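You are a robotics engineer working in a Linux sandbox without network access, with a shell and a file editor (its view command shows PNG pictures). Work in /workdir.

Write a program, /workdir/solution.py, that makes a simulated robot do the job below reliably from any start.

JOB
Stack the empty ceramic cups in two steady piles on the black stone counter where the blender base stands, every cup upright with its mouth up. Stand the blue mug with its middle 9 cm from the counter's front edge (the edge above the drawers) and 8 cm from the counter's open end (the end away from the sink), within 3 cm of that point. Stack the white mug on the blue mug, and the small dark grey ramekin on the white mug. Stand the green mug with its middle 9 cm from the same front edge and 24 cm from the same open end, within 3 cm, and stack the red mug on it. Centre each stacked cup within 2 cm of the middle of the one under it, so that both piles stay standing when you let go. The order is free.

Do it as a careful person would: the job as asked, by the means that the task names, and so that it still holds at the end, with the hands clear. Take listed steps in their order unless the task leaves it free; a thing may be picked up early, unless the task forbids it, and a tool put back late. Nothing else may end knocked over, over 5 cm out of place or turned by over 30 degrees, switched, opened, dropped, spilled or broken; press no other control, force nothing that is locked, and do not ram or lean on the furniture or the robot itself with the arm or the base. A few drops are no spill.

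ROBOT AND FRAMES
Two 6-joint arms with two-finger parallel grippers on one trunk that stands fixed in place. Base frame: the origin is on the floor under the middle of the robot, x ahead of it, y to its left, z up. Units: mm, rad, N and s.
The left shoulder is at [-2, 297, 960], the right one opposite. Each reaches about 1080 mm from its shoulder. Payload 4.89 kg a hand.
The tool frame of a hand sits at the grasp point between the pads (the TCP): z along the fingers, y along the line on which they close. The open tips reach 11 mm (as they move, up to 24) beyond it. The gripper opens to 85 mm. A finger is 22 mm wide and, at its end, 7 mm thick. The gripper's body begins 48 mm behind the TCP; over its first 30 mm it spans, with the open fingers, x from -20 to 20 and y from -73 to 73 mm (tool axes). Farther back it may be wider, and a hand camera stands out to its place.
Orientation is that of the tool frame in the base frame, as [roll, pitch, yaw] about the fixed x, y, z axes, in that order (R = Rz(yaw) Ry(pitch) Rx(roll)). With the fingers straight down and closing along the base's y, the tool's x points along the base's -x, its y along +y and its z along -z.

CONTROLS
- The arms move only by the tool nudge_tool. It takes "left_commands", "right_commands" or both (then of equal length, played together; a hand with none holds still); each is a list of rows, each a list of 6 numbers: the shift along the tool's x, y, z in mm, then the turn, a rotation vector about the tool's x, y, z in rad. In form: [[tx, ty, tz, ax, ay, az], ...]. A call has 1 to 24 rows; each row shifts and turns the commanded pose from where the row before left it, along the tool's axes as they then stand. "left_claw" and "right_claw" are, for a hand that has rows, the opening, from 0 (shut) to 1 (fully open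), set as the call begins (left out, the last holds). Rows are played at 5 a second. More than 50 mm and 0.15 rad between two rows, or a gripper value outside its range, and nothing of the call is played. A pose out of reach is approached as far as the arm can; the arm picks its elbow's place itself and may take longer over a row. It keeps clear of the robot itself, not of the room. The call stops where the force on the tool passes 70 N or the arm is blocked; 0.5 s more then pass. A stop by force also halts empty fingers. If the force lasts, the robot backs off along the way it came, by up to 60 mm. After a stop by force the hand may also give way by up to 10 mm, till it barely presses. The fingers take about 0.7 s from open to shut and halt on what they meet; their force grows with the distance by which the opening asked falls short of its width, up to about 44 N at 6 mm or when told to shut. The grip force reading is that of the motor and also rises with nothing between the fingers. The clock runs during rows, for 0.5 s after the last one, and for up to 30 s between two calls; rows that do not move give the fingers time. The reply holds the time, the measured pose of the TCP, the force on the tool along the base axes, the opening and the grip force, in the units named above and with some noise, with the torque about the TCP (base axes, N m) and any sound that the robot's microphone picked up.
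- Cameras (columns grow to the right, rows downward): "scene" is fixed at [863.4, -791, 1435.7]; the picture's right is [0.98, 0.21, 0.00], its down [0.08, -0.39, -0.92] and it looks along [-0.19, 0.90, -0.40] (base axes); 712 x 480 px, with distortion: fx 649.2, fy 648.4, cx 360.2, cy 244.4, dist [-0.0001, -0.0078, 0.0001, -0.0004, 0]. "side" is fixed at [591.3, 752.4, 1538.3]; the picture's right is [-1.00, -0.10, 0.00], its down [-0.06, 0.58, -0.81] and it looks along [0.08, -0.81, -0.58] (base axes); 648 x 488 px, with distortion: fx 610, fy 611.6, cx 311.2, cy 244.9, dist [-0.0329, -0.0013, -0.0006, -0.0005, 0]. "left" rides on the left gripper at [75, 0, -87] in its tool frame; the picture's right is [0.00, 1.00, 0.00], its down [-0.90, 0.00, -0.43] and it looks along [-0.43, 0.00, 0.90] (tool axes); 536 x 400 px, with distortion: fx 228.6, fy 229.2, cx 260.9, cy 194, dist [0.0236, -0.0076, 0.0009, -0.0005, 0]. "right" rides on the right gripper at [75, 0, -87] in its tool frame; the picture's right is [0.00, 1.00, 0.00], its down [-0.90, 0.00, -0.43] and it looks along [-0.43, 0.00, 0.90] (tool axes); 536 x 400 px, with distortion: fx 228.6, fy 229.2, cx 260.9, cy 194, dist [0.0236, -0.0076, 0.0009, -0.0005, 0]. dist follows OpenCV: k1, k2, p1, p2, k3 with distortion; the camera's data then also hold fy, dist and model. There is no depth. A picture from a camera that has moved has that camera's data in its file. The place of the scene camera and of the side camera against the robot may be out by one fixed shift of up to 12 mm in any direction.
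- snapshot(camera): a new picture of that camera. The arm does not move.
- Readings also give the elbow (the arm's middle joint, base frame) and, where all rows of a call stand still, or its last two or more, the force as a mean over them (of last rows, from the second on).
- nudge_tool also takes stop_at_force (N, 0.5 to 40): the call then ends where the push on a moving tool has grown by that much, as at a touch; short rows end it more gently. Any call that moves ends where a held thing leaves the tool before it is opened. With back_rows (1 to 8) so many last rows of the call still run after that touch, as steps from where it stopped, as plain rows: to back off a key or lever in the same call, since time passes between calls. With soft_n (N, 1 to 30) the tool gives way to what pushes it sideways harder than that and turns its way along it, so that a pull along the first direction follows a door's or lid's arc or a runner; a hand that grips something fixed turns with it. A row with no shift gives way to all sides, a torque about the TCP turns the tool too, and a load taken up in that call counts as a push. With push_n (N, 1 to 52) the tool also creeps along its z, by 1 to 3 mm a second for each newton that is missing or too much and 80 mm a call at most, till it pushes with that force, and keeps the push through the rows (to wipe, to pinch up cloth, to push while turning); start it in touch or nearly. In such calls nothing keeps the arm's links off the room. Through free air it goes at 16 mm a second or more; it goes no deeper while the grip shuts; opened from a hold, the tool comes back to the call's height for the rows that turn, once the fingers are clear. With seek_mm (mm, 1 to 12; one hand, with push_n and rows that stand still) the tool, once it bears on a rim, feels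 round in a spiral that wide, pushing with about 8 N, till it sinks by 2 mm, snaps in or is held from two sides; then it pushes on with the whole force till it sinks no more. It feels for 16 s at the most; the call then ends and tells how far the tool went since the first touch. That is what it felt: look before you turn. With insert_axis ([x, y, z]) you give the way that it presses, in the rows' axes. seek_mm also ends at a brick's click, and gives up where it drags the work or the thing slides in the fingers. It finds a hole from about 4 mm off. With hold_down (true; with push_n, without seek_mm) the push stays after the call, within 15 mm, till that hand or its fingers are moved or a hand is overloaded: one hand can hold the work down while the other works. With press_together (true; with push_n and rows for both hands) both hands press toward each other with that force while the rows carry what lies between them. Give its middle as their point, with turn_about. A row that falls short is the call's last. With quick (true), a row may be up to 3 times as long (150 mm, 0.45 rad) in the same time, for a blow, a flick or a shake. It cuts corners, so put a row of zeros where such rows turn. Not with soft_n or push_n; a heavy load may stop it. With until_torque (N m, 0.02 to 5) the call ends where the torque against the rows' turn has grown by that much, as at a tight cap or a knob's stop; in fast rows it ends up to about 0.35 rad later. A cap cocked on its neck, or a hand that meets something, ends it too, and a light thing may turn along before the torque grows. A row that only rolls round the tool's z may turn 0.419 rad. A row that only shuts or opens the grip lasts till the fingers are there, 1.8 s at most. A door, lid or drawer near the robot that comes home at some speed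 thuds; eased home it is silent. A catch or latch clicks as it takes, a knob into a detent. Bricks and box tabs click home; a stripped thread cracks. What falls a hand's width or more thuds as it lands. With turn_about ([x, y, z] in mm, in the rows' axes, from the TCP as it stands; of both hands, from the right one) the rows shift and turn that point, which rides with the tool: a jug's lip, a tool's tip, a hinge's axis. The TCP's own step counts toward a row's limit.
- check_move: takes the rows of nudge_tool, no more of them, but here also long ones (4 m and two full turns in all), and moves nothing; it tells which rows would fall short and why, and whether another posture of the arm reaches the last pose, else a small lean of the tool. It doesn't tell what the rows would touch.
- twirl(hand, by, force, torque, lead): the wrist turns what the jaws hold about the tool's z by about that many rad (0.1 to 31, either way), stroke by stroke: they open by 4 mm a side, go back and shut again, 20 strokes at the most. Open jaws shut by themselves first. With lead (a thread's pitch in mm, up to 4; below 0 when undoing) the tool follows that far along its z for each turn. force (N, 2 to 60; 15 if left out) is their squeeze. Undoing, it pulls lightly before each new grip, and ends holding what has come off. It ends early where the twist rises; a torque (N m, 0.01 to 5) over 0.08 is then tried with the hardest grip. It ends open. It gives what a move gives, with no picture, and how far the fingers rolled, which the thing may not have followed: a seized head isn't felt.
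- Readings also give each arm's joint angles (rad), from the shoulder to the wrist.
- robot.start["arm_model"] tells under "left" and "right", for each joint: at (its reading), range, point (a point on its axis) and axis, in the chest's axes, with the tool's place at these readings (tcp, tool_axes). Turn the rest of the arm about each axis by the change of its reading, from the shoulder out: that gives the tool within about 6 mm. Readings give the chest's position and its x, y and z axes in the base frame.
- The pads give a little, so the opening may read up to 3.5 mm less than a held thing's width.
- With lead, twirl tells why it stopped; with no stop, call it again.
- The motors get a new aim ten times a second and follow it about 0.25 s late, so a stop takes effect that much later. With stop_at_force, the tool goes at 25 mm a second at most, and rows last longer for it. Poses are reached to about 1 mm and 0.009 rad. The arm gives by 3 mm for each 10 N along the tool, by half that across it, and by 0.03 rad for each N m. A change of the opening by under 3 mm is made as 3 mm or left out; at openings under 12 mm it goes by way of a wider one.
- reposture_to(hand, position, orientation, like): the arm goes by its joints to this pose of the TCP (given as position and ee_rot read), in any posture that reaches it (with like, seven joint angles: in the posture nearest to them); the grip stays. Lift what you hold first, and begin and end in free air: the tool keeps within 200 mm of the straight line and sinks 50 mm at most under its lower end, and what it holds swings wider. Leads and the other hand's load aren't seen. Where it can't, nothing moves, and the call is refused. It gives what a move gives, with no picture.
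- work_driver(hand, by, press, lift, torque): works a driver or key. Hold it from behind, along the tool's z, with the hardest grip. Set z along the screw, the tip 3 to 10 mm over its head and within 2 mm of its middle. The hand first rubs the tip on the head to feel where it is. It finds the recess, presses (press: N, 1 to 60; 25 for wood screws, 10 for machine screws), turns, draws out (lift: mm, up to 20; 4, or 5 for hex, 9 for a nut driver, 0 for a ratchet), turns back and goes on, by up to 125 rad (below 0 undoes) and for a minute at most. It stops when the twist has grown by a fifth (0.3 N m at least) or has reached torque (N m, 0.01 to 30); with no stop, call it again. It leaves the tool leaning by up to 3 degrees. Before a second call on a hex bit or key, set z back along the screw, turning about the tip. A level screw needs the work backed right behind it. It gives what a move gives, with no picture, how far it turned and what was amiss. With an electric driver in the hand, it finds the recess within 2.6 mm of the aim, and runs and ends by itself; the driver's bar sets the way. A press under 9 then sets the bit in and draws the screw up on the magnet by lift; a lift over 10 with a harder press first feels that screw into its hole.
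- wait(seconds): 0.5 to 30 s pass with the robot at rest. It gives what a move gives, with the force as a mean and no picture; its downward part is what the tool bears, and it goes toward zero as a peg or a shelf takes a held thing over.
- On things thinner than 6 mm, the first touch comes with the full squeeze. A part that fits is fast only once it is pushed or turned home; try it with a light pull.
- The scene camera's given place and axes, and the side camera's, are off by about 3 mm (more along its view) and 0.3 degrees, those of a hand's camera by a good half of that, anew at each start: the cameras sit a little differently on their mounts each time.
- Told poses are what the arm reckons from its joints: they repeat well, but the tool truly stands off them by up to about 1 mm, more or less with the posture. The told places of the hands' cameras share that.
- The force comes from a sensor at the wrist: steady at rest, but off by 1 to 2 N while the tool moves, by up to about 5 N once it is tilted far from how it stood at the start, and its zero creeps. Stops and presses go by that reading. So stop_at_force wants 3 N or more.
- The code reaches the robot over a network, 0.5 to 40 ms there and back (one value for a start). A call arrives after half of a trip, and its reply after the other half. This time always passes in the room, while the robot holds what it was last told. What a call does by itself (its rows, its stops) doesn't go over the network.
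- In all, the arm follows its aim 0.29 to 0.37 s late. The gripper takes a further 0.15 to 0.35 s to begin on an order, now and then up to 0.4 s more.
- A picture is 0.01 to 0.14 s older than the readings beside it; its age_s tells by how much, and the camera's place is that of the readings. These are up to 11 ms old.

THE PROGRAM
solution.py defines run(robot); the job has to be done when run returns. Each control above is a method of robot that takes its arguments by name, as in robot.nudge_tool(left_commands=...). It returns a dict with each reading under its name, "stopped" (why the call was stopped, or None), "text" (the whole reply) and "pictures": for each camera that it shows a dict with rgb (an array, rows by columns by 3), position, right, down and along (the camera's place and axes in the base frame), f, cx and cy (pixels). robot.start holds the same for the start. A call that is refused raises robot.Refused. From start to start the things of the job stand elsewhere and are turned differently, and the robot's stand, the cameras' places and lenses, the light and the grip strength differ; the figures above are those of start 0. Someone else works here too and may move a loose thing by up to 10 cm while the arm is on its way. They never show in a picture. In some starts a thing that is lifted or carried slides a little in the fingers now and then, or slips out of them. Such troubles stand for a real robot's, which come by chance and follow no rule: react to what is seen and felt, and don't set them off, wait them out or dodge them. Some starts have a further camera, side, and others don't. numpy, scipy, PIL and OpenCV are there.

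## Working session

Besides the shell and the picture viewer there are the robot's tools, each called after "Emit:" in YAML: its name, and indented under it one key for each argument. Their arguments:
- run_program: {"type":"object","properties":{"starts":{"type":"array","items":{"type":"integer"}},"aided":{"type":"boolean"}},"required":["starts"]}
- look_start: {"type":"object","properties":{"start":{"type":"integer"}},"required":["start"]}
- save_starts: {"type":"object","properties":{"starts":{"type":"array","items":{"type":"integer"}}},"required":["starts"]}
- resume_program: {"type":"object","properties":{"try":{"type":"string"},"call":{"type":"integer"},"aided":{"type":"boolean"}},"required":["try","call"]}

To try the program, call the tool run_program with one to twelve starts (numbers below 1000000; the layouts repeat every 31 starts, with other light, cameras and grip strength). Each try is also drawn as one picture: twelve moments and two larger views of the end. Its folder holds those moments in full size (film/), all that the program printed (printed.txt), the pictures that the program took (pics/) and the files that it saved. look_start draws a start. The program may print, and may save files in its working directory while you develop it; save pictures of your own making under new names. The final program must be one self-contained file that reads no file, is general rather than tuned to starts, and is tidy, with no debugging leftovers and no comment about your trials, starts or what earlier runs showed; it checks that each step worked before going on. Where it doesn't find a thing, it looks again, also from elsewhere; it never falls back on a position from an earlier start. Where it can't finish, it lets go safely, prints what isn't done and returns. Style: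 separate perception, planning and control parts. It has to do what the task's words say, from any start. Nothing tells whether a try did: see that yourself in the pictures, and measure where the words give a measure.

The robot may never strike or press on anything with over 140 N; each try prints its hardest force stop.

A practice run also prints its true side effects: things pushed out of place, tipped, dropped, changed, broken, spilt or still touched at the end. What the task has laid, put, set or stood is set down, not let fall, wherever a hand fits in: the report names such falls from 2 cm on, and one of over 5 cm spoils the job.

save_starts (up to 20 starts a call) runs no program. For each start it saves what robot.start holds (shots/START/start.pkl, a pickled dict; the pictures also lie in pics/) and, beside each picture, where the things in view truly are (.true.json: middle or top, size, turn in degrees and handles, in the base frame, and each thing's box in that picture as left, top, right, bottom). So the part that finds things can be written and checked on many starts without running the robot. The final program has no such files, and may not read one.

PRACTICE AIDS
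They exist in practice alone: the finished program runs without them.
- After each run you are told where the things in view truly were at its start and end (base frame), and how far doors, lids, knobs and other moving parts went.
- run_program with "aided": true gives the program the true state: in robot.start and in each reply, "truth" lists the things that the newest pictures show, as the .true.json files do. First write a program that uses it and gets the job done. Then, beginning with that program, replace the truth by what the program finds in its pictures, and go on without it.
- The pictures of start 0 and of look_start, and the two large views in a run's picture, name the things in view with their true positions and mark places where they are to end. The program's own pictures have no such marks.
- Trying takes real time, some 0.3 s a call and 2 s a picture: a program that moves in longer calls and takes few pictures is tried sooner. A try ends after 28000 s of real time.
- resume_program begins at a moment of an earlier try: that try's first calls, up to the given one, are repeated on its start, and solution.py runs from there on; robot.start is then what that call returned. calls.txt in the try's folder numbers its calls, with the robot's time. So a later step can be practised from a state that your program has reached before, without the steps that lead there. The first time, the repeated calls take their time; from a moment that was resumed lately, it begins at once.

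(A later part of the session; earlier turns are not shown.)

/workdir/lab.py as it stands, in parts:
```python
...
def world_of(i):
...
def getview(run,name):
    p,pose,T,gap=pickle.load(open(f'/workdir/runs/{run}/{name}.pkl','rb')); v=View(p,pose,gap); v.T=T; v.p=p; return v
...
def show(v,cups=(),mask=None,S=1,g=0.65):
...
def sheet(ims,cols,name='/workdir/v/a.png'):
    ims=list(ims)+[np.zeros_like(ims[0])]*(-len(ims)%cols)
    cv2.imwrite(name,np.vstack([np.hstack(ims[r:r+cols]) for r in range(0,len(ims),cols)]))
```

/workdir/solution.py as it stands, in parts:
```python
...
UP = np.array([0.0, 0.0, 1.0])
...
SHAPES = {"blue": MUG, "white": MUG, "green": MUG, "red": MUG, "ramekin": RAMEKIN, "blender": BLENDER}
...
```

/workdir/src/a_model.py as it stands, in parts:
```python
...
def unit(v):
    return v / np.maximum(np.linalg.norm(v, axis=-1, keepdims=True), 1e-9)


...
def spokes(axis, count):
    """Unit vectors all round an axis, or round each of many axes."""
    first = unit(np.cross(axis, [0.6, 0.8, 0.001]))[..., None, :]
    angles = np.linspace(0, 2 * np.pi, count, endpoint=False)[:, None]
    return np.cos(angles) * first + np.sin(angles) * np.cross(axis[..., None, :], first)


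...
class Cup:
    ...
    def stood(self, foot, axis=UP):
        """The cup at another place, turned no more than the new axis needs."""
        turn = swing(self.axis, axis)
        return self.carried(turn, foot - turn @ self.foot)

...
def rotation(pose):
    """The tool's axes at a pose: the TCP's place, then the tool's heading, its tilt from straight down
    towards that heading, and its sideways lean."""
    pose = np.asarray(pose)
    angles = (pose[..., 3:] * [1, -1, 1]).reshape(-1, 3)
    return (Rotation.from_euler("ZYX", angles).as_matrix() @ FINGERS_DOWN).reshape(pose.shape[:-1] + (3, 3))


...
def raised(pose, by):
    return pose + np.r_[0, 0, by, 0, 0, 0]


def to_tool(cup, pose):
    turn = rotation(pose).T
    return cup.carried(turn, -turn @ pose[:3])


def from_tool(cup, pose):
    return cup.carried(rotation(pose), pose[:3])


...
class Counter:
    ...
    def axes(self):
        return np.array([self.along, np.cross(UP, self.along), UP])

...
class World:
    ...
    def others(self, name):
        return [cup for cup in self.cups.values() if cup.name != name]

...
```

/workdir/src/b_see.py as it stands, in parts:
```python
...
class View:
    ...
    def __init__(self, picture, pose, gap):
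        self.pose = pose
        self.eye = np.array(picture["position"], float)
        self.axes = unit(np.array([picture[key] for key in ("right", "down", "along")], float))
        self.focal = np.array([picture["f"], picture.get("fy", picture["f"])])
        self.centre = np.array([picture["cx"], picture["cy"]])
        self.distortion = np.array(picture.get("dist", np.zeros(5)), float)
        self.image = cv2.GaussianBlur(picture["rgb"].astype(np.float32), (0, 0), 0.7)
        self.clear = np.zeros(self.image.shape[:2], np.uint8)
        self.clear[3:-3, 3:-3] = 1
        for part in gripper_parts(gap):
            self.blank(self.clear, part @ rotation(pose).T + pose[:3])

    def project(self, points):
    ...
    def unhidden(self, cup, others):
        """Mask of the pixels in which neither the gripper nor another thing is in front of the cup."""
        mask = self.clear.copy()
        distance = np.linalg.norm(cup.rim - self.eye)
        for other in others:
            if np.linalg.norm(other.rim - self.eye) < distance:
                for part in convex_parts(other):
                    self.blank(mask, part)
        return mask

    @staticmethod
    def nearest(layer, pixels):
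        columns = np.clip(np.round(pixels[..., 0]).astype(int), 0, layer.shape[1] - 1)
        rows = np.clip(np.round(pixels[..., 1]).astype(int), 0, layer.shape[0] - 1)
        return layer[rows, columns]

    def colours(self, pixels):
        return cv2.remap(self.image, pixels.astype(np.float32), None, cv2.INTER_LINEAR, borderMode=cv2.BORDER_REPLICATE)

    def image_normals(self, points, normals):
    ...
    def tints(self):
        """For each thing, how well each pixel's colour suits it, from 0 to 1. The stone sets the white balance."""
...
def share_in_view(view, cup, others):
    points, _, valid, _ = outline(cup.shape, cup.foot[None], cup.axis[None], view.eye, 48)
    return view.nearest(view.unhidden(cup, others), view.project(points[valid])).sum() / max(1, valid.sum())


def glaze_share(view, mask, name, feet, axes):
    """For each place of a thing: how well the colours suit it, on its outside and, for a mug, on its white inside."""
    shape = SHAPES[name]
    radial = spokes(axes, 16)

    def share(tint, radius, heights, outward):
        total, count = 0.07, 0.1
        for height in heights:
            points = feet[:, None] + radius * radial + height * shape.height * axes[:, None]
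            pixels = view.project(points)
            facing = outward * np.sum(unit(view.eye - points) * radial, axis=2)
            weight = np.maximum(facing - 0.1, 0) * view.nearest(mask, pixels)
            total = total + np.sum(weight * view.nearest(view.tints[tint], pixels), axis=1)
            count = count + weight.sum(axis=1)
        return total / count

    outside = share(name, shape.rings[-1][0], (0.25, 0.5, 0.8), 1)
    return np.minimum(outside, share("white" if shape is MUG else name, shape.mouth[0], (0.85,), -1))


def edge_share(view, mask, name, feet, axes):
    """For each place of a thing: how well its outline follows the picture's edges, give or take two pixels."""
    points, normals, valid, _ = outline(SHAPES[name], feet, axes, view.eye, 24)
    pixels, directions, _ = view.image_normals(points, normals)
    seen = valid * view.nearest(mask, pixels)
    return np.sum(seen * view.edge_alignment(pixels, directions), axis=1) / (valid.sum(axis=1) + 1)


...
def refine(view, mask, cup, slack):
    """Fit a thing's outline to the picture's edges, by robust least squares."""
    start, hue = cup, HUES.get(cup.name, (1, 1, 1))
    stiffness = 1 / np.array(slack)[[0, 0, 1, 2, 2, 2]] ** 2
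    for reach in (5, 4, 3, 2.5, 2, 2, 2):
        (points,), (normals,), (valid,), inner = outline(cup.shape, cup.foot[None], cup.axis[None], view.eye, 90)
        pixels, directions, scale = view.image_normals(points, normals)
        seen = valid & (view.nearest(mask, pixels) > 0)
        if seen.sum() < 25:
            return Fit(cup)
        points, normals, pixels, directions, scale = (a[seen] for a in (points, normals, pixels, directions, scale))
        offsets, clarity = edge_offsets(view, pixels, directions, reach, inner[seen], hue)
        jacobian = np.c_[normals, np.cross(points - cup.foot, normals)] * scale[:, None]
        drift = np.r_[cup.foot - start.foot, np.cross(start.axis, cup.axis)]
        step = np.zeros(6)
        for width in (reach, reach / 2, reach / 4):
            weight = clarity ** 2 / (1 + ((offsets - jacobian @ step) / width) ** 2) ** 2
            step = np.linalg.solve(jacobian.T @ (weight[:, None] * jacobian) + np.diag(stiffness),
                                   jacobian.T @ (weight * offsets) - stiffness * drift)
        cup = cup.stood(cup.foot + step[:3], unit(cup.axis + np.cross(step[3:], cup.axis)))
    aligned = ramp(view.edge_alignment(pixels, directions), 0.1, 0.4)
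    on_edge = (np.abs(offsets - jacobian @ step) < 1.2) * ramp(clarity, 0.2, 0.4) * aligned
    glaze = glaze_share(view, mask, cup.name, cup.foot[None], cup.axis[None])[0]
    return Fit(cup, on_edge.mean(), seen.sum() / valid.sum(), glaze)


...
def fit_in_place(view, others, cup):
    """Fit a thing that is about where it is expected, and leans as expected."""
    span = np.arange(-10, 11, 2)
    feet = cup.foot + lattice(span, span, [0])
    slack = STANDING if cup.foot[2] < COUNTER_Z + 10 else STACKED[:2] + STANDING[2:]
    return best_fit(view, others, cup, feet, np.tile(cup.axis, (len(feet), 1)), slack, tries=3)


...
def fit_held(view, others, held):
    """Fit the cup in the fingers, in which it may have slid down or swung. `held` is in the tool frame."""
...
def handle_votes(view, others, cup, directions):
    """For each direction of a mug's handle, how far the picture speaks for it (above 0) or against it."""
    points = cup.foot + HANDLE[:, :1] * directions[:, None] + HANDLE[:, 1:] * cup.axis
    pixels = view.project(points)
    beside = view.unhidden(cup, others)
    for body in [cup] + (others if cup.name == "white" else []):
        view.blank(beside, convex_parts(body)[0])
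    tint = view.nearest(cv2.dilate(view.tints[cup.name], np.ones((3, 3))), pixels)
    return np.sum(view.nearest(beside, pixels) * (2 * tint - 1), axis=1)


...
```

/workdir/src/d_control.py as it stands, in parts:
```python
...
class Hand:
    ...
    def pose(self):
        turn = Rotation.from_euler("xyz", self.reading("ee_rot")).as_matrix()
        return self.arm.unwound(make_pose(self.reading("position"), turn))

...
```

View /workdir/v/a.png

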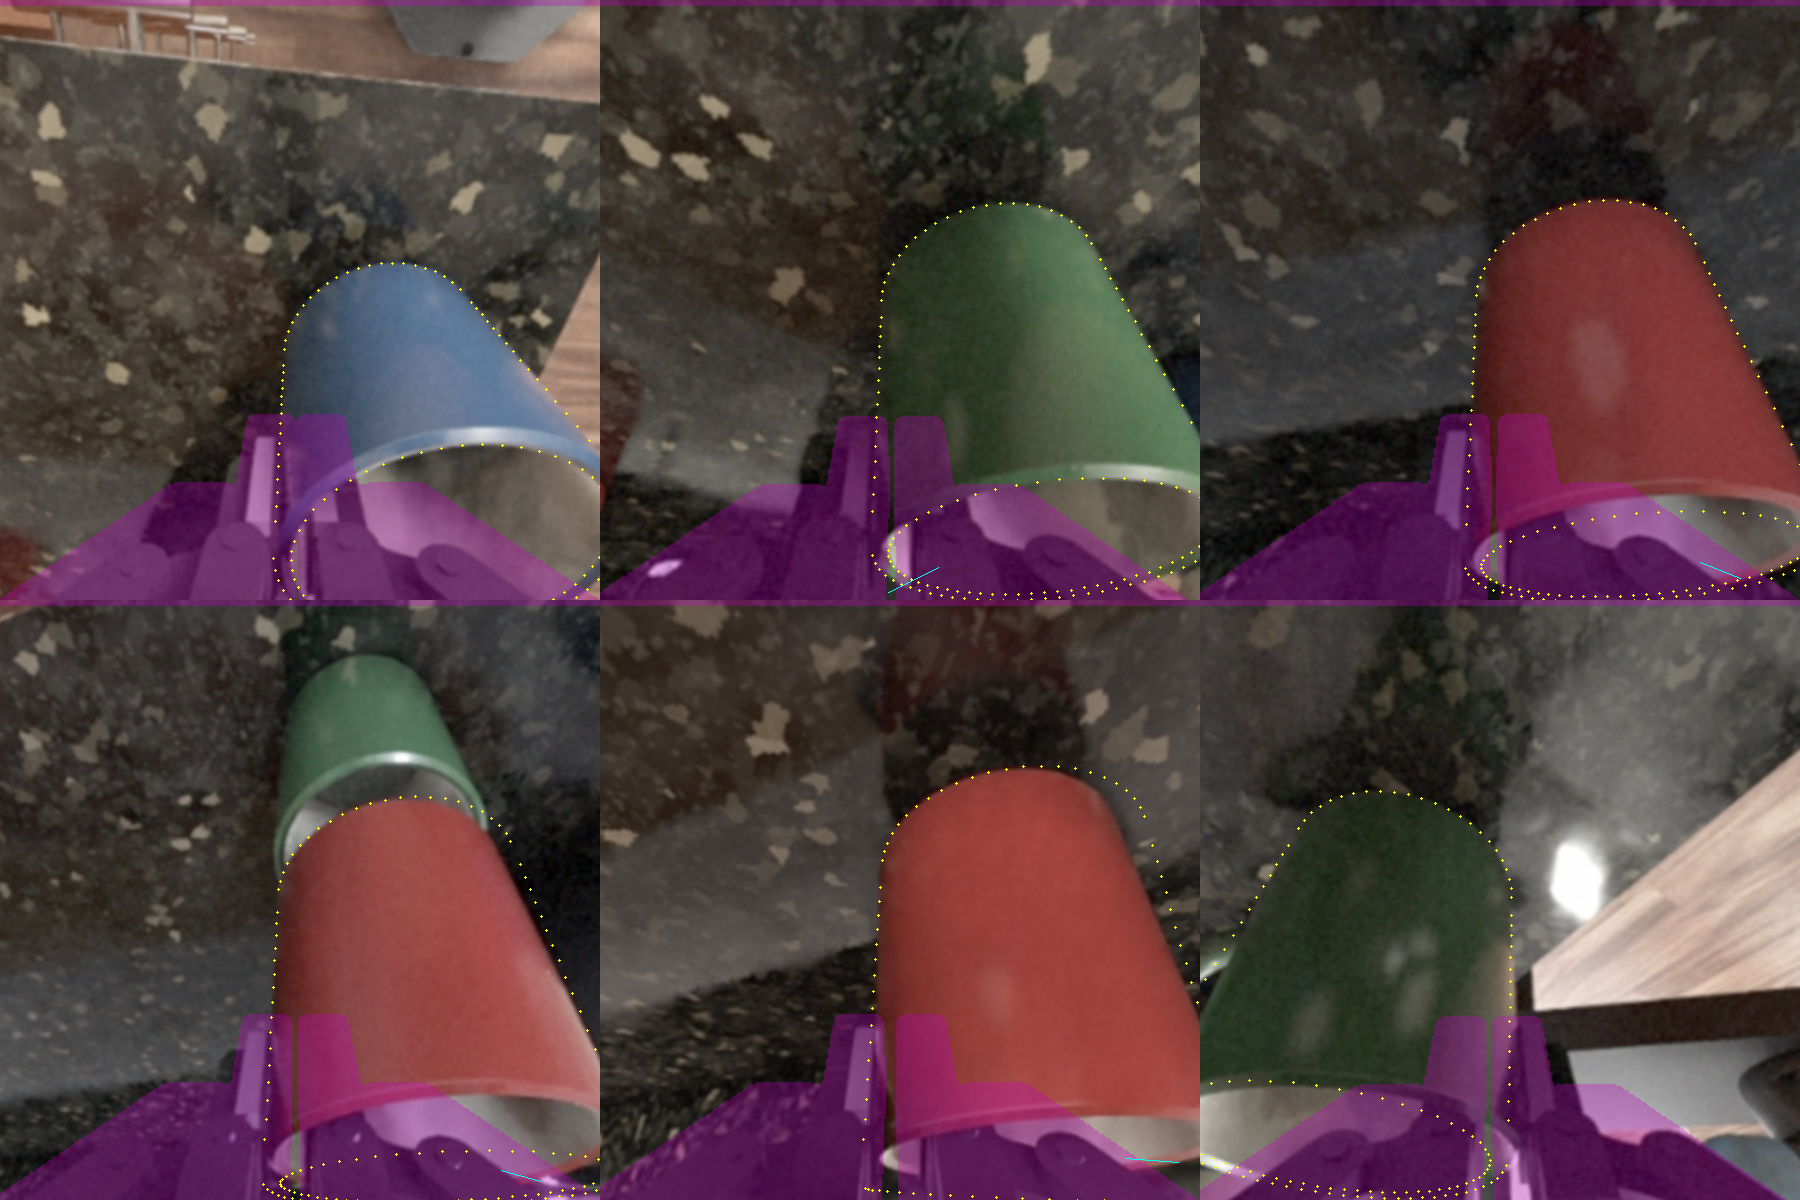

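```bash
cd /workdir; python - <<'E'
s=open('/workdir/src/b_see.py').read()
def rep(a,b,n=1):
    global s
    assert s.count(a)==n,(a,s.count(a)); s=s.replace(a,b)
rep('''        self.clear = np.zeros(self.image.shape[:2], np.uint8)
        self.clear[3:-3, 3:-3] = 1
''','''        self.frame = np.pad(np.ones(np.subtract(self.image.shape[:2], 6), np.uint8), 3)
        self.clear = self.frame.copy()
''')
rep('''        """Mask of the pixels in which neither the gripper nor another thing is in front of the cup."""
        mask = self.clear.copy()''','''        """Mask of the pixels in which no other thing is in front of the cup."""
        mask = self.frame.copy()''')
rep('''    @staticmethod
    def nearest(layer, pixels):''','''    def sees(self, mask, points):
        """Which points fall in the mask and are not hidden by the gripper."""
        pixels = self.project(points)
        before_gripper = (points - self.pose[:3]) @ rotation(self.pose)[:, 0] > 22
        return (self.nearest(mask, pixels) > 0) & (before_gripper | (self.nearest(self.clear, pixels) > 0))

    @staticmethod
    def nearest(layer, pixels):''')
rep("view.nearest(view.unhidden(cup, others), view.project(points[valid])).sum()","view.sees(view.unhidden(cup, others), points[valid]).sum()")
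a=s.index('def glaze_share');b=s.index('def edge_share')
s=s[:a]+'''def glaze_share(view, mask, name, feet, axes):
    """For each place of a thing: how well the colours suit it. A coloured mug is coloured on its outside only."""
    shape = SHAPES[name]
    radial = spokes(axes, 16)

    def share(tint, radius, heights, outward):
        total, count = 0.07, 0.1
        for height in heights:
            points = feet[:, None] + radius * radial + height * shape.height * axes[:, None]
            facing = outward * np.sum(unit(view.eye - points) * radial, axis=2)
            weight = np.maximum(facing - 0.1, 0) * view.sees(mask, points)
            total = total + np.sum(weight * view.nearest(tint, view.project(points)), axis=1)
            count = count + weight.sum(axis=1)
        return total / count

    outside = share(view.tints[name], shape.rings[-1][0], (0.25, 0.5, 0.8), 1)
    if name not in HUES:
        return outside
    return np.minimum(outside, share(1 - view.tints[name], shape.mouth[0], (0.85,), -1) + 0.2)


'''+s[b:]
rep("    seen = valid * view.nearest(mask, pixels)\n","    seen = valid & view.sees(mask, points)\n")
rep("        seen = valid & (view.nearest(mask, pixels) > 0)\n","        seen = valid & view.sees(mask, points)\n")
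rep('''    pixels = view.project(points)
    beside = view''','''    beside = view''')
rep('''np.ones((3, 3))), pixels)
    return np.sum(view.nearest(beside, pixels) * (2 * tint - 1), axis=1)''','''np.ones((3, 3))), view.project(points))
    return np.sum(view.sees(beside, points) * (2 * tint - 1), axis=1)''')
open('/workdir/src/b_see.py','w').write(s)
E
python t6.py 1 2 3 4 5 6 | sed 's/  */ /g' > r.txt; grep -E "hover|over|down|lift" r.txt | awk '{print}' | cut -c1-150 | grep -v -E "blue hover|white hover" | head -130
```

```text
 lift 0.34(0.89 0.5 1.0) [2.77 1.68 0.3 1.35 1. ] slid [-0.5 -2.03 1.13]
 over 0.37(0.93 0.5 1.0) [3.27 1.39 0.54 1.14 1. ] slid [-0.08 -0.12 0.02]
 down 0.37(0.93 0.5 1.0) [ 2.5 1.43 -0.25 1.03 0. ] slid [0.05 0.27 0.13]
 lift 0.38(0.97 0.5 1.0) [3.1 1.18 0.15 1.15 1. ] slid [-1.11 -2.3 1.6 ]
 over 0.39(0.98 0.5 1.0) [3.42 1.65 1.01 3.14 3. ] slid [-4.16 -0.01 1.7 ] low 0.32(0.83 0.5 0.9) off [ 2.82 2.82 19.71]
 down 0.40(1.00 0.5 1.0) [3.05 1.34 0.9 3.12 3. ] slid [-0.02 0.11 -0.38] low 0.27(0.83 0.5 0.9) off [ 3.55 2.72 -1.18]
1 green hover 0.60(0.85 1.0 1.0) [-1.06 -0.8 1.89 0.06 0. ]
 lift 0.32(0.82 0.6 0.9) [-1.35 -1.41 1.8 1.08 1. ] slid [-0.33 -1.95 1.75]
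 over 0.38(0.87 0.6 1.0) [-0.52 -1.35 2.09 2.34 3. ] slid [-1.96 1.58 2.27]
 down 0.37(0.88 0.6 0.9) [-0.37 -1.23 2.42 2.29 3. ] slid [ 0.11 0.93 -0.27]
1 red hover 0.67(0.92 1.0 1.0) [4.31 1.26 1.65 0.06 0. ]
 lift 0.39(0.91 0.6 1.0) [3.27 0.2 2.11 1.37 1. ] slid [ 4.3 -1.3 9.74]
 over 0.41(0.94 0.6 1.0) [3.24 1.05 1.82 1.71 2. ] slid [-3.18 0.59 2.33] low 0.37(0.92 0.6 1.0) off [ 3.62 -2.34 12.16]
 down 0.42(0.95 0.6 1.0) [3.49 0.77 1.68 1.72 2. ] slid [0.15 0.04 0.32] low 0.30(0.98 0.4 0.9) off [ 2.91 -1.42 -1.33]
1 ramekin hover 0.51(0.76 1.0 1.0) [ 0.07 -1.41 1.67 0.09 0. ]
 lift 0.28(0.75 0.6 1.0) [-0.86 -0.55 3.41 5.2 4. ] slid [0.37 5.34 3.58]
 over 0.24(0.68 0.6 1.0) [-1.18 -1.24 4.31 10.9 11. ] slid [-4.3 -1.2 4.48] low 0.39(0.90 0.6 1.0) off [11.28 8.64 19.61]
 down 0.22(0.65 0.6 0.9) [-0.65 -0.75 3.88 10.55 10. ] slid [-0.28 0.65 0.31] low 0.31(0.85 0.5 1.0) off [10.14 7.73 3.11]
 lift 0.36(0.92 0.5 1.0) [ 2.53 -0.95 -0.69 1.73 1. ] slid [-0.71 -3.23 0.43]
 over 0.35(0.90 0.5 1.0) [ 2.77 -0.28 -0.45 1.1 1. ] slid [-0.09 0.3 0.24]
 down 0.32(0.85 0.5 1.0) [ 3.39 -0.27 -0.71 1.12 1. ] slid [-0.11 -0.13 -0.04]
 lift 0.36(0.92 0.5 1.0) [ 3.13 -0.85 -0.21 1.22 1. ] slid [ 0.52 -1.55 1.68]
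 over 0.37(0.93 0.5 0.9) [ 2.48 -1.1 0.23 1.19 1. ] slid [ 0.1 -0.13 -0.43] low 0.24(0.72 0.5 0.9) off [ 0.13 -0.35 20.19]
 down 0.37(0.94 0.5 0.9) [ 2.64 -1.32 0.25 1.17 1. ] slid [0. 0.04 0.03] low 0.20(0.79 0.4 0.9) off [ 0.18 -0.51 -2.56]
2 green hover 0.62(0.87 1.0 1.0) [ 2.13 -1.35 0.48 0.14 0. ]
 lift 0.34(0.89 0.5 1.0) [ 2.02 -1.6 0.26 0.87 1. ] slid [-2.92 -3.01 0.79]
 over 0.37(0.94 0.5 1.0) [ 2.08 -1.92 -0.13 0.91 0. ] slid [-0.21 0.58 -0.03]
 down 0.36(0.93 0.5 1.0) [ 2.19 -1.62 -0.16 0.55 0. ] slid [-0.28 -0.03 0.04]
2 red hover 0.66(0.91 1.0 1.0) [ 2.32 -1.78 0.81 0.18 0. ]
 lift 0.36(0.90 0.6 0.8) [ 2.49 -1.4 0.55 1.38 1. ] slid [-0.66 -0.96 1.97]
 over 0.34(0.86 0.6 0.9) [ 2.04 -1.75 0.43 1.53 1. ] slid [-0.5 0.61 0.22] low 0.33(0.85 0.6 0.9) off [-1.13 -0.08 20.76]
 down 0.34(0.86 0.6 1.0) [ 2.5 -1.41 -0.42 1.88 0. ] slid [-0.48 0.11 0.24] low 0.27(0.95 0.4 0.9) off [-0.84 0.5 -2.13]
2 ramekin hover 0.53(0.78 1.0 0.9) [-2.66 -1.28 2.89 0.08 0. ]
 lift 0.25(0.69 0.6 1.0) [-3.8 -0.29 3.35 4. 3. ] slid [0.03 4.17 1.73]
 over 0.21(0.61 0.6 1.0) [-1.46 -0.02 3.6 0.61 3. ] slid [-0.66 -1.06 3.38] low 0.33(0.88 0.5 1.0) off [ 0.5 0.85 20.69]
 down 0.23(0.66 0.6 1.0) [-0.79 -0.96 1.31 1.62 2. ] slid [-0.62 -1.02 0.02] low 0.22(0.87 0.4 1.0) off [0.77 0.22 0.96]
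 lift 0.37(0.92 0.6 1.0) [0.03 0.88 0.7 1.15 1. ] slid [-1.53 -1.96 1.97]
 over 0.41(0.98 0.6 1.0) [0.2 0.28 0.08 0.9 1. ] slid [-0.1 -0.02 0.18]
 down 0.40(0.97 0.6 1.0) [-1. 0.45 -0.21 0.8 0. ] slid [0.11 0.4 0.15]
 lift 0.40(0.97 0.6 1.0) [-0.77 0.36 -0.08 0.93 1. ] slid [-0.88 -1.15 1.88]
 over 0.39(0.94 0.6 1.0) [-0.96 0.31 0.22 0.64 0. ] slid [ 0.23 -0.05 -0.12] low 0.27(0.80 0.5 0.9) off [-1.11 -1.44 22.67]
 down 0.39(0.95 0.6 1.0) [-0.57 -0.06 -0.33 0.8 1. ] slid [-0.24 -0.26 0.05] low 0.25(0.95 0.4 0.9) off [-0.07 -0.53 -2.66]
3 green hover 0.64(0.89 1.0 1.0) [-0.67 1.13 0.35 0.19 0. ]
 lift 0.27(0.71 0.6 1.0) [-2.42 1.47 -1.36 1.93 0. ] slid [-2.71 1.51 3.13]
 over 0.24(0.73 0.6 0.7) [ 1.88 -5.25 0.16 0.81 0. ] slid [ 2.34 1.93 -1.45]
 down 0.21(0.71 0.6 0.7) [ 1.39 -4.62 0.05 0.81 0. ] slid [-0.75 0.28 -0.17]
3 red hover 0.62(0.87 1.0 1.0) [0.75 1.58 0.13 0.09 0. ]
 lift 0.20(0.69 0.6 0.7) [-1.52 -0.36 2.84 0.58 1. ] slid [ 0.47 -1.79 -0.39]
 over 0.17(0.51 0.7 1.0) [-2.52 0.61 2.87 5.64 1. ] slid [ 3.05 0.68 -5.98] low 0.28(0.83 0.5 0.9) off [-5.57 -4.87 25.3 ]
 down 0.22(0.70 0.7 0.7) [-1.77 0.51 1.09 5.35 1. ] slid [ 0.24 -0.13 1.23] low 0.24(0.96 0.3 0.9) off [-4.89 -2.74 1.63]
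3 ramekin hover 0.54(0.79 1.0 1.0) [-2.25 -0.33 0.6 0.08 0. ]
 lift 0.28(0.74 0.6 1.0) [-3.39 0.11 1.76 5.22 4. ] slid [0.17 4.77 5.3 ]
 over 0.23(0.66 0.6 1.0) [-3.07 0.8 1.4 5.06 4. ] slid [-0.42 0.07 0.25] low 0.35(0.90 0.5 1.0) off [ 1.1 4.13 21.5 ]
 down 0.24(0.66 0.6 1.0) [ 0.34 -0.33 -6.36 5.33 3. ] slid [-0.01 -1.87 6.29] low 0.18(0.74 0.4 1.0) off [ 3.77 1.56 -4.5 ]
 lift 0.36(0.88 0.6 0.9) [-0.23 0.91 -1.57 0.9 0. ] slid [ 0.19 -0.46 1.54]
 over 0.38(0.92 0.6 1.0) [ 2.08 0.24 -0.7 0.63 1. ] slid [-0.25 0.61 0.38]
 down 0.38(0.91 0.6 1.0) [ 2.27 -0.12 -1.72 0.66 0. ] slid [-0.16 0.21 0.13]
 lift 0.38(0.94 0.6 0.9) [ 0.52 0.11 -1.69 1.1 1. ] slid [-0.44 -1.63 0.68]
 over 0.39(0.96 0.5 1.0) [ 0.75 0.68 -1.01 0.86 1. ] slid [ 0.04 -0.03 -0.38] low 0.23(0.69 0.5 0.9) off [ 1.35 0.9 21.58]
 down 0.40(0.96 0.6 1.0) [ 0.11 -0.12 -1.88 1.08 1. ] slid [ 0.17 -0.22 0.53] low 0.22(0.84 0.4 0.9) off [ 0.16 0.41 -2.62]
4 green hover 0.64(0.89 1.0 1.0) [ 1.53 1.24 -0.83 0.11 0. ]
 lift 0.32(0.82 0.6 1.0) [-0.41 2.08 -1.79 1.8 1. ] slid [-1.52 1.17 3.97]
 over 0.35(0.86 0.6 0.9) [-0.77 0.08 -1.07 0.72 0. ] slid [ 1.53 0.27 -0.96]
 down 0.37(0.88 0.6 0.9) [-1.57 -0.14 -1.58 0.69 0. ] slid [0.49 0.14 0.25]
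4 red hover 0.65(0.90 1.0 1.0) [-2.36 -0.55 -0.01 0.11 0. ]
 lift 0.31(0.76 0.6 1.0) [-2.47 -0.34 0.58 1. 1. ] slid [ 0.6 -3.22 1.74]
 over 0.35(0.84 0.6 1.0) [-2.33 -0.91 0.09 1.06 1. ] slid [-0.31 0.15 0.13] low 0.36(0.87 0.6 0.9) off [ 1.91 -4.45 23.29]
 down 0.36(0.85 0.6 1.0) [-2.08 -0.68 0.25 0.87 0. ] slid [0.15 0.1 0.13] low 0.32(0.89 0.5 0.9) off [ 1.97 -3.96 0.49]
4 ramekin hover 0.41(0.66 1.0 1.0) [-3.17 -0.32 -0.78 0.02 0. ]
 lift 0.23(0.65 0.6 1.0) [-3.42 -1.25 0.68 4.64 4. ] slid [-0.83 -5.33 2.55]
 over 0.24(0.67 0.6 1.0) [-2.76 -0.31 -0.21 3.96 4. ] slid [0.35 0.66 0.38] low 0.35(0.88 0.6 1.0) off [ 1.81 -4.77 25.04]
 down 0.30(0.77 0.6 1.0) [-3.08 -0.5 0.31 3.8 3. ] slid [ 0.03 -0.01 -0.07] low 0.26(0.95 0.4 1.0) off [ 1.95 -3.88 0.89]
 lift 0.35(0.90 0.5 1.0) [ 1.16 0.06 -2.27 1.02 1. ] slid [-0.06 -2.5 2. ]
 over 0.37(0.92 0.5 1.0) [ 1.25 0.97 -2.64 1.03 1. ] slid [ 0.19 -0.2 0.24]
 down 0.37(0.91 0.6 1.0) [ 1.02 0.95 -2.59 0.88 1. ] slid [-0.03 0.68 0.23]
 lift 0.37(0.93 0.5 1.0) [ 1.88 0.38 -1.83 1.03 1. ] slid [-0.93 -1.92 0.9 ]
 over 0.38(0.95 0.5 1.0) [ 1.24 0.49 -1.98 0.74 1. ] slid [ 0.46 -0.19 0.4 ] low 0.33(0.87 0.5 0.9) off [ 1.11 0.67 23.37]
 down 0.39(0.98 0.5 1.0) [ 1.47 0.8 -2.26 0.71 1. ] slid [-0.41 0.38 -0.13] low 0.25(0.93 0.4 0.9) off [ 0.34 -0.11 -2.84]
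5 green hover 0.68(0.93 1.0 1.0) [ 1.04 0.56 -1.25 0.14 0. ]
 lift 0.37(0.87 0.6 1.0) [ 0.91 0.54 -1.11 1.1 1. ] slid [-0.09 -2.61 3.46]
 over 0.40(0.93 0.6 1.0) [ 1.47 0.69 -1.67 0.7 1. ] slid [-0.18 -0.37 0.19]
 down 0.41(0.94 0.6 1.0) [ 1.11 0.92 -1.98 0.78 1. ] slid [0.36 0.33 0.12]
5 red hover 0.66(0.91 1.0 1.0) [ 2.46 1.5 -0.57 0.24 0. ]
 lift 0.29(0.88 0.6 0.7) [ 1.43 0.49 -0.56 1.06 1. ] slid [ 0.1 -3.09 2.9 ]
 over 0.30(0.91 0.6 0.7) [ 1.69 0.4 -0.68 1.03 1. ] slid [0.22 0.02 0.12] low 0.32(0.89 0.5 1.0) off [ 0.28 -1.12 21.81]
 down 0.28(0.85 0.6 0.7) [ 2.34 0.6 -0.62 0.64 1. ] slid [-0.33 0.59 0.5 ] low 0.27(0.96 0.4 0.9) off [-0.02 -0.74 -2.49]
5 ramekin hover 0.46(0.71 1.0 0.9) [ 0.31 0.08 -0.52 0.04 0. ]
 lift 0.24(0.67 0.6 1.0) [-0.46 1.12 0.53 4.34 3. ] slid [0.33 4.36 1.72]
 over 0.26(0.71 0.6 1.0) [0.13 0.21 0.22 3.92 4. ] slid [ 0.03 -0.81 1.44] low 0.32(0.87 0.5 1.0) off [-0.77 3.92 21.31]
 down 0.25(0.69 0.6 1.0) [ 0.89 0.36 -0.12 3.3 3. ] slid [-0.92 -0.32 -0.02] low 0.22(0.89 0.3 1.0) off [-0.2 2.85 -0.09]
 lift 0.35(0.86 0.6 0.9) [-0.55 -0.02 -0.68 1.06 1. ] slid [-0.83 -1.72 1.39]
 over 0.36(0.87 0.6 1.0) [-0. 0.09 -1.26 0.87 0. ] slid [-0.22 0.28 0.21]
 down 0.34(0.84 0.6 1.0) [-0.46 0.12 -1.65 0.86 0. ] slid [-0.25 0.01 0.37]
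 lift 0.39(0.95 0.6 1.0) [-0.02 0.02 -0.94 1.31 1. ] slid [ 0.08 -1.9 1.54]
 over 0.39(0.93 0.6 1.0) [-0.33 0.01 -0.85 1.43 1. ] slid [1.21 0.12 2.92] low 0.25(0.79 0.5 0.9) off [-1.22 -1.49 18.41]
 down 0.39(0.93 0.6 1.0) [-0.14 0.21 0.05 1.6 1. ] slid [ 0. -0.26 -0.21] low 0.21(0.85 0.3 0.9) off [-0.41 -1.41 -2.57]
6 green hover 0.67(0.92 1.0 1.0) [-0.58 1.18 -0.55 0.11 0. ]
 lift 0.36(0.89 0.6 1.0) [-0.01 1.35 -0.85 0.46 0. ] slid [-2.31 0.4 0.91]
 over 0.34(0.86 0.6 1.0) [-1.59 0.6 -1.25 0.52 0. ] slid [-0.14 0.38 0.39]
 down 0.34(0.85 0.6 1.0) [-1.58 -0.17 -1.19 0.37 0. ] slid [ 0.14 -0.36 -0.15]
6 red hover 0.61(0.86 1.0 1.0) [ 0.34 -0.14 -0.23 0.08 0. ]
 lift 0.37(0.88 0.6 1.0) [ 0.38 0. -1.15 1.27 1. ] slid [-0.28 -0.88 1.38]
 over 0.36(0.86 0.6 1.0) [ 1.07 0.59 -0.43 0.89 1. ] slid [-0.06 0.13 -0.04] low 0.35(0.87 0.6 1.0) off [ 1.07 -1.67 21.57]
 down 0.37(0.89 0.6 1.0) [ 0.49 0.37 -0.78 1. 0. ] slid [-0.48 0.1 -0.07] low 0.27(0.96 0.4 0.9) off [ 0.01 -1.59 -2.62]
6 ramekin hover 0.41(0.66 1.0 1.0) [ 1.8 -1.34 0.81 0.03 0. ]
 lift 0.26(0.73 0.5 1.0) [ 0.86 -3.29 2.91 4.59 4. ] slid [-0.41 -4.48 0.68]
 over 0.23(0.67 0.5 1.0) [ 1.02 -1.99 3.01 3.81 4. ] slid [0.08 1.1 1.79] low 0.35(0.89 0.5 1.0) off [ 0.38 -4.29 24.23]
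 down 0.24(0.69 0.6 1.0) [ 1.09 -1.36 3.14 3.4 3. ] slid [-0.02 0.56 -0.13] low 0.25(0.99 0.3 1.0) off [-0.39 -4.69 1.08]
```

```bash
cd /workdir; cat > t7.py <<'E'
exec(open('lab.py').read())
ims=[]
for i,n,st in ((3,'red','lift'),(3,'red','over'),(3,'red','down'),(3,'ramekin','down'),(2,'ramekin','over'),(3,'green','lift')):
    W=world_of(i); run=f'004_start{i}'
    v=getview(run,n+'_hover'); f=fit_in_place(v,W.others(n),W.cups[n])
    v=getview(run,n+'_lift'); held=to_tool(f.cup,raised(v.pose,-22))
    v=getview(run,n+'_'+st); f=fit_held(v,W.others(n),held); print(f.on_edges,f.glaze,np.degrees(v.pose[3:]),to_tool(f.cup,v.pose).foot-held.foot,to_tool(f.cup,v.pose).axis-held.axis)
    im=show(v,[f.cup],mask=v.frame,S=2.5,g=.5); x=int(v.project(f.cup.rim)[0]*2.5)
    ims.append(im[150:800,x-370:x+300]); 
sheet(ims,3)
E
python t7.py
```

```text
0.6894380274282477 0.6882757014990759 [19.92 34.89 -0.21] [ 0.47 -1.79 -0.39] [ 0.01  0.01 -0.01]
0.4912878150294939 0.9411582316499822 [19.8  34.78 -0.03] [ 3.43 -1.16 -6.54] [-0.07  0.01  0.05]
0.5854136457047076 0.6629005757842656 [19.69 35.29  0.38] [ 1.42 -1.1  -1.77] [-0.01 -0.01  0.01]
0.6627528452417611 0.9679297726636829 [10.06 20.23 -0.26] [0.46 2.59 6.13] [-0.01 -0.05  0.  ]
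0.6991835118949342 0.9947370104891794 [ 9.89 19.94  0.21] [-0.12  4.52  2.5 ] [ 0.01 -0.07 -0.  ]
0.7058528353733446 0.9833836602146482 [-29.94  28.02  -0.09] [-2.71  1.51  3.13] [ 0.03 -0.   -0.02]
```

View /workdir/v/a.png

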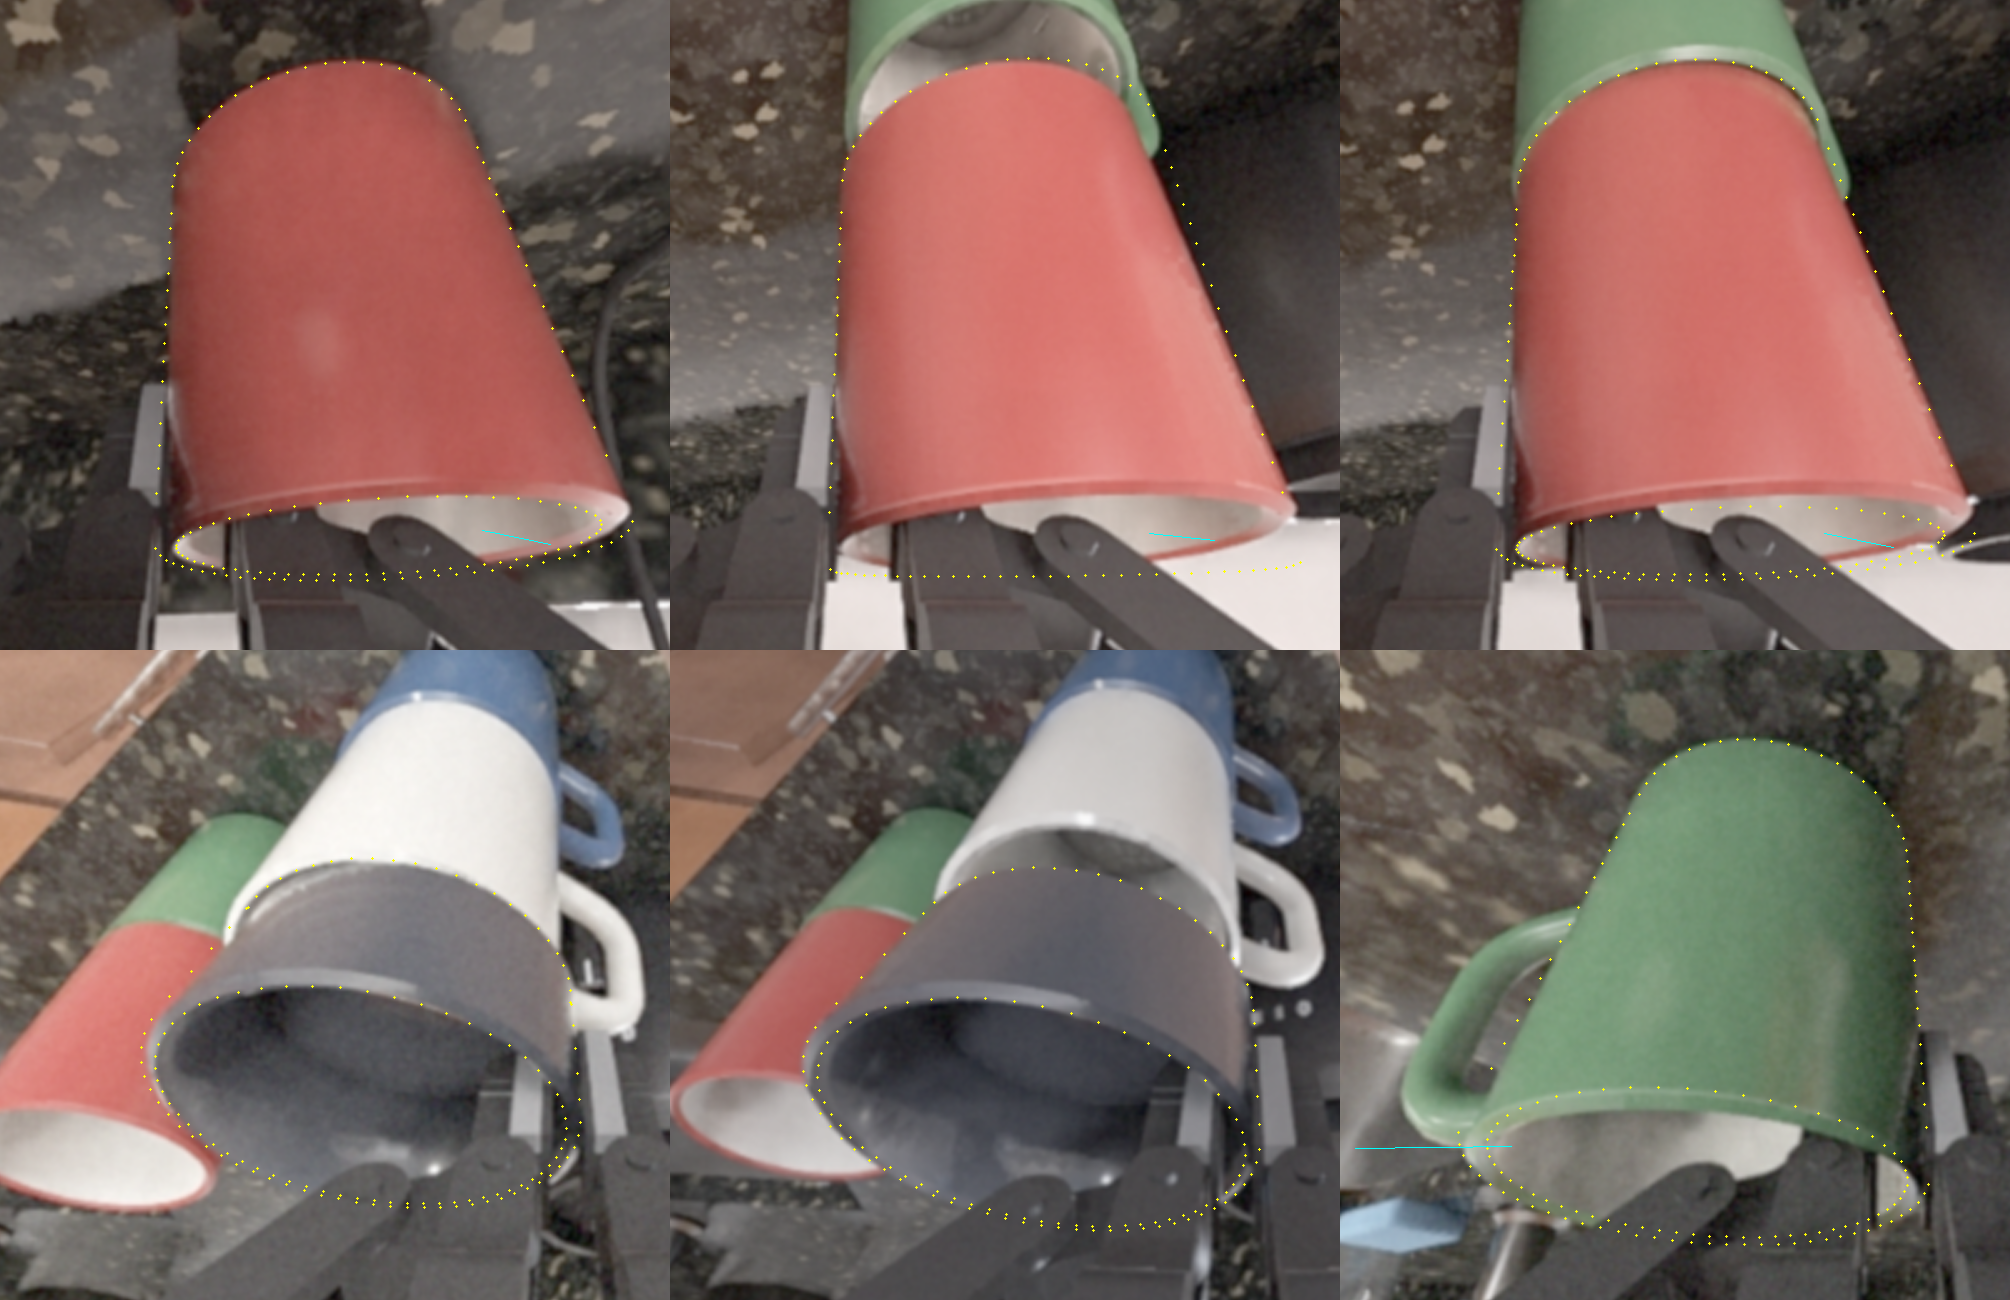

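```bash
cd /workdir; cat > t8.py <<'E'
exec(open('lab.py').read())
rng=np.random.default_rng(0)
for i,n,st in ((3,'red','lift'),(3,'red','over'),(3,'red','down'),(3,'ramekin','down'),(2,'ramekin','over'),(3,'green','lift'),(3,'green','over')):
    W=world_of(i); run=f'004_start{i}'
    v=getview(run,n+'_hover'); f=fit_in_place(v,W.others(n),W.cups[n])
    v=getview(run,n+'_lift'); held=to_tool(f.cup,raised(v.pose,-22))
    v=getview(run,n+'_'+st); c0=from_tool(held,v.pose); R=[]; t=time.time()
    for k in range(150):
        ax=unit(UP+np.r_[rng.normal(0,.03,2),0]); rim=c0.rim+rng.normal(0,1.5,3)-UP*2
        g=refine(v,v.frame,c0.stood(rim-ax*c0.shape.height,ax),HELD); R.append(g)
    R.sort(key=lambda g:-g.on_edges); print(i,n,st,(time.time()-t)/150)
    for g in R[:1]+R[3:4]+R[10:11]+R[30:31]+R[60:61]: print('   ',f'{g.on_edges:.2f} {g.in_view:.2f} {g.glaze:.2f}',to_tool(g.cup,v.pose).foot-held.foot,np.degrees(g.cup.lean).round(1))
E
python t8.py
```

```text
3 red lift 0.013540566762288412
    0.88 0.59 0.24 [ 1.16 -1.47  1.15] 1.4
    0.88 0.59 0.24 [ 1.15 -1.53  1.12] 1.5
    0.88 0.59 0.24 [ 1.15 -1.53  1.12] 1.5
    0.88 0.59 0.24 [ 1.15 -1.54  1.12] 1.5
    0.88 0.59 0.24 [ 1.15 -1.55  1.11] 1.5
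3 red over 0.012953357696533203
    0.88 0.60 0.24 [ 0.78 -1.67  0.98] 1.2
    0.87 0.60 0.24 [ 0.78 -1.67  0.98] 1.2
    0.86 0.59 0.24 [ 0.8  -1.7   0.93] 1.3
    0.86 0.59 0.24 [ 0.8  -1.71  0.93] 1.3
    0.86 0.59 0.24 [ 0.8  -1.71  0.93] 1.3
3 red down 0.011967043876647949
    0.89 0.61 0.24 [ 1.37 -1.56  1.12] 0.7
    0.89 0.61 0.24 [ 1.19 -1.57  1.25] 0.6
    0.88 0.60 0.24 [ 1.36 -1.61  1.11] 0.8
    0.88 0.60 0.24 [ 1.37 -1.6   1.1 ] 0.8
    0.84 0.60 0.24 [ 1.49 -1.53  1.04] 0.8
3 ramekin down 0.010841105779012044
    0.66 0.57 0.97 [0.46 2.6  6.11] 2.2
    0.63 0.57 0.98 [-0.48  4.4   3.93] 3.7
    0.57 0.57 0.97 [0.6  3.14 2.59] 1.8
    0.54 0.56 0.97 [0.66 3.6  0.73] 2.4
    0.54 0.56 0.97 [0.67 3.61 0.72] 2.4
2 ramekin over 0.010803704261779784
    0.71 0.56 0.99 [-0.11  4.54  2.47] 4.0
    0.71 0.56 0.99 [-0.12  4.49  2.52] 3.9
    0.70 0.56 0.99 [-0.11  4.53  2.48] 4.0
    0.58 0.57 0.99 [0.2  4.32 1.25] 3.5
    0.56 0.57 0.99 [0.3  4.2  1.34] 3.4
3 green lift 0.01156164010365804
    0.85 0.57 0.98 [-1.8   1.68  2.48] 0.7
    0.85 0.57 0.98 [-1.8   1.68  2.48] 0.7
    0.85 0.57 0.98 [-1.79  1.68  2.49] 0.7
    0.78 0.57 0.98 [-2.55  1.    3.02] 1.8
    0.63 0.59 0.99 [-2.15  0.8   5.12] 0.6
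3 green over 0.011766643524169921
    0.73 0.57 0.73 [-0.37  3.45  1.68] 0.8
    0.73 0.57 0.73 [-0.37  3.46  1.68] 0.8
    0.73 0.57 0.73 [-0.37  3.45  1.68] 0.8
    0.54 0.57 0.73 [-0.91  3.6  -0.74] 1.0
    0.43 0.61 0.76 [ 1.14 -2.02  0.61] 2.4
```

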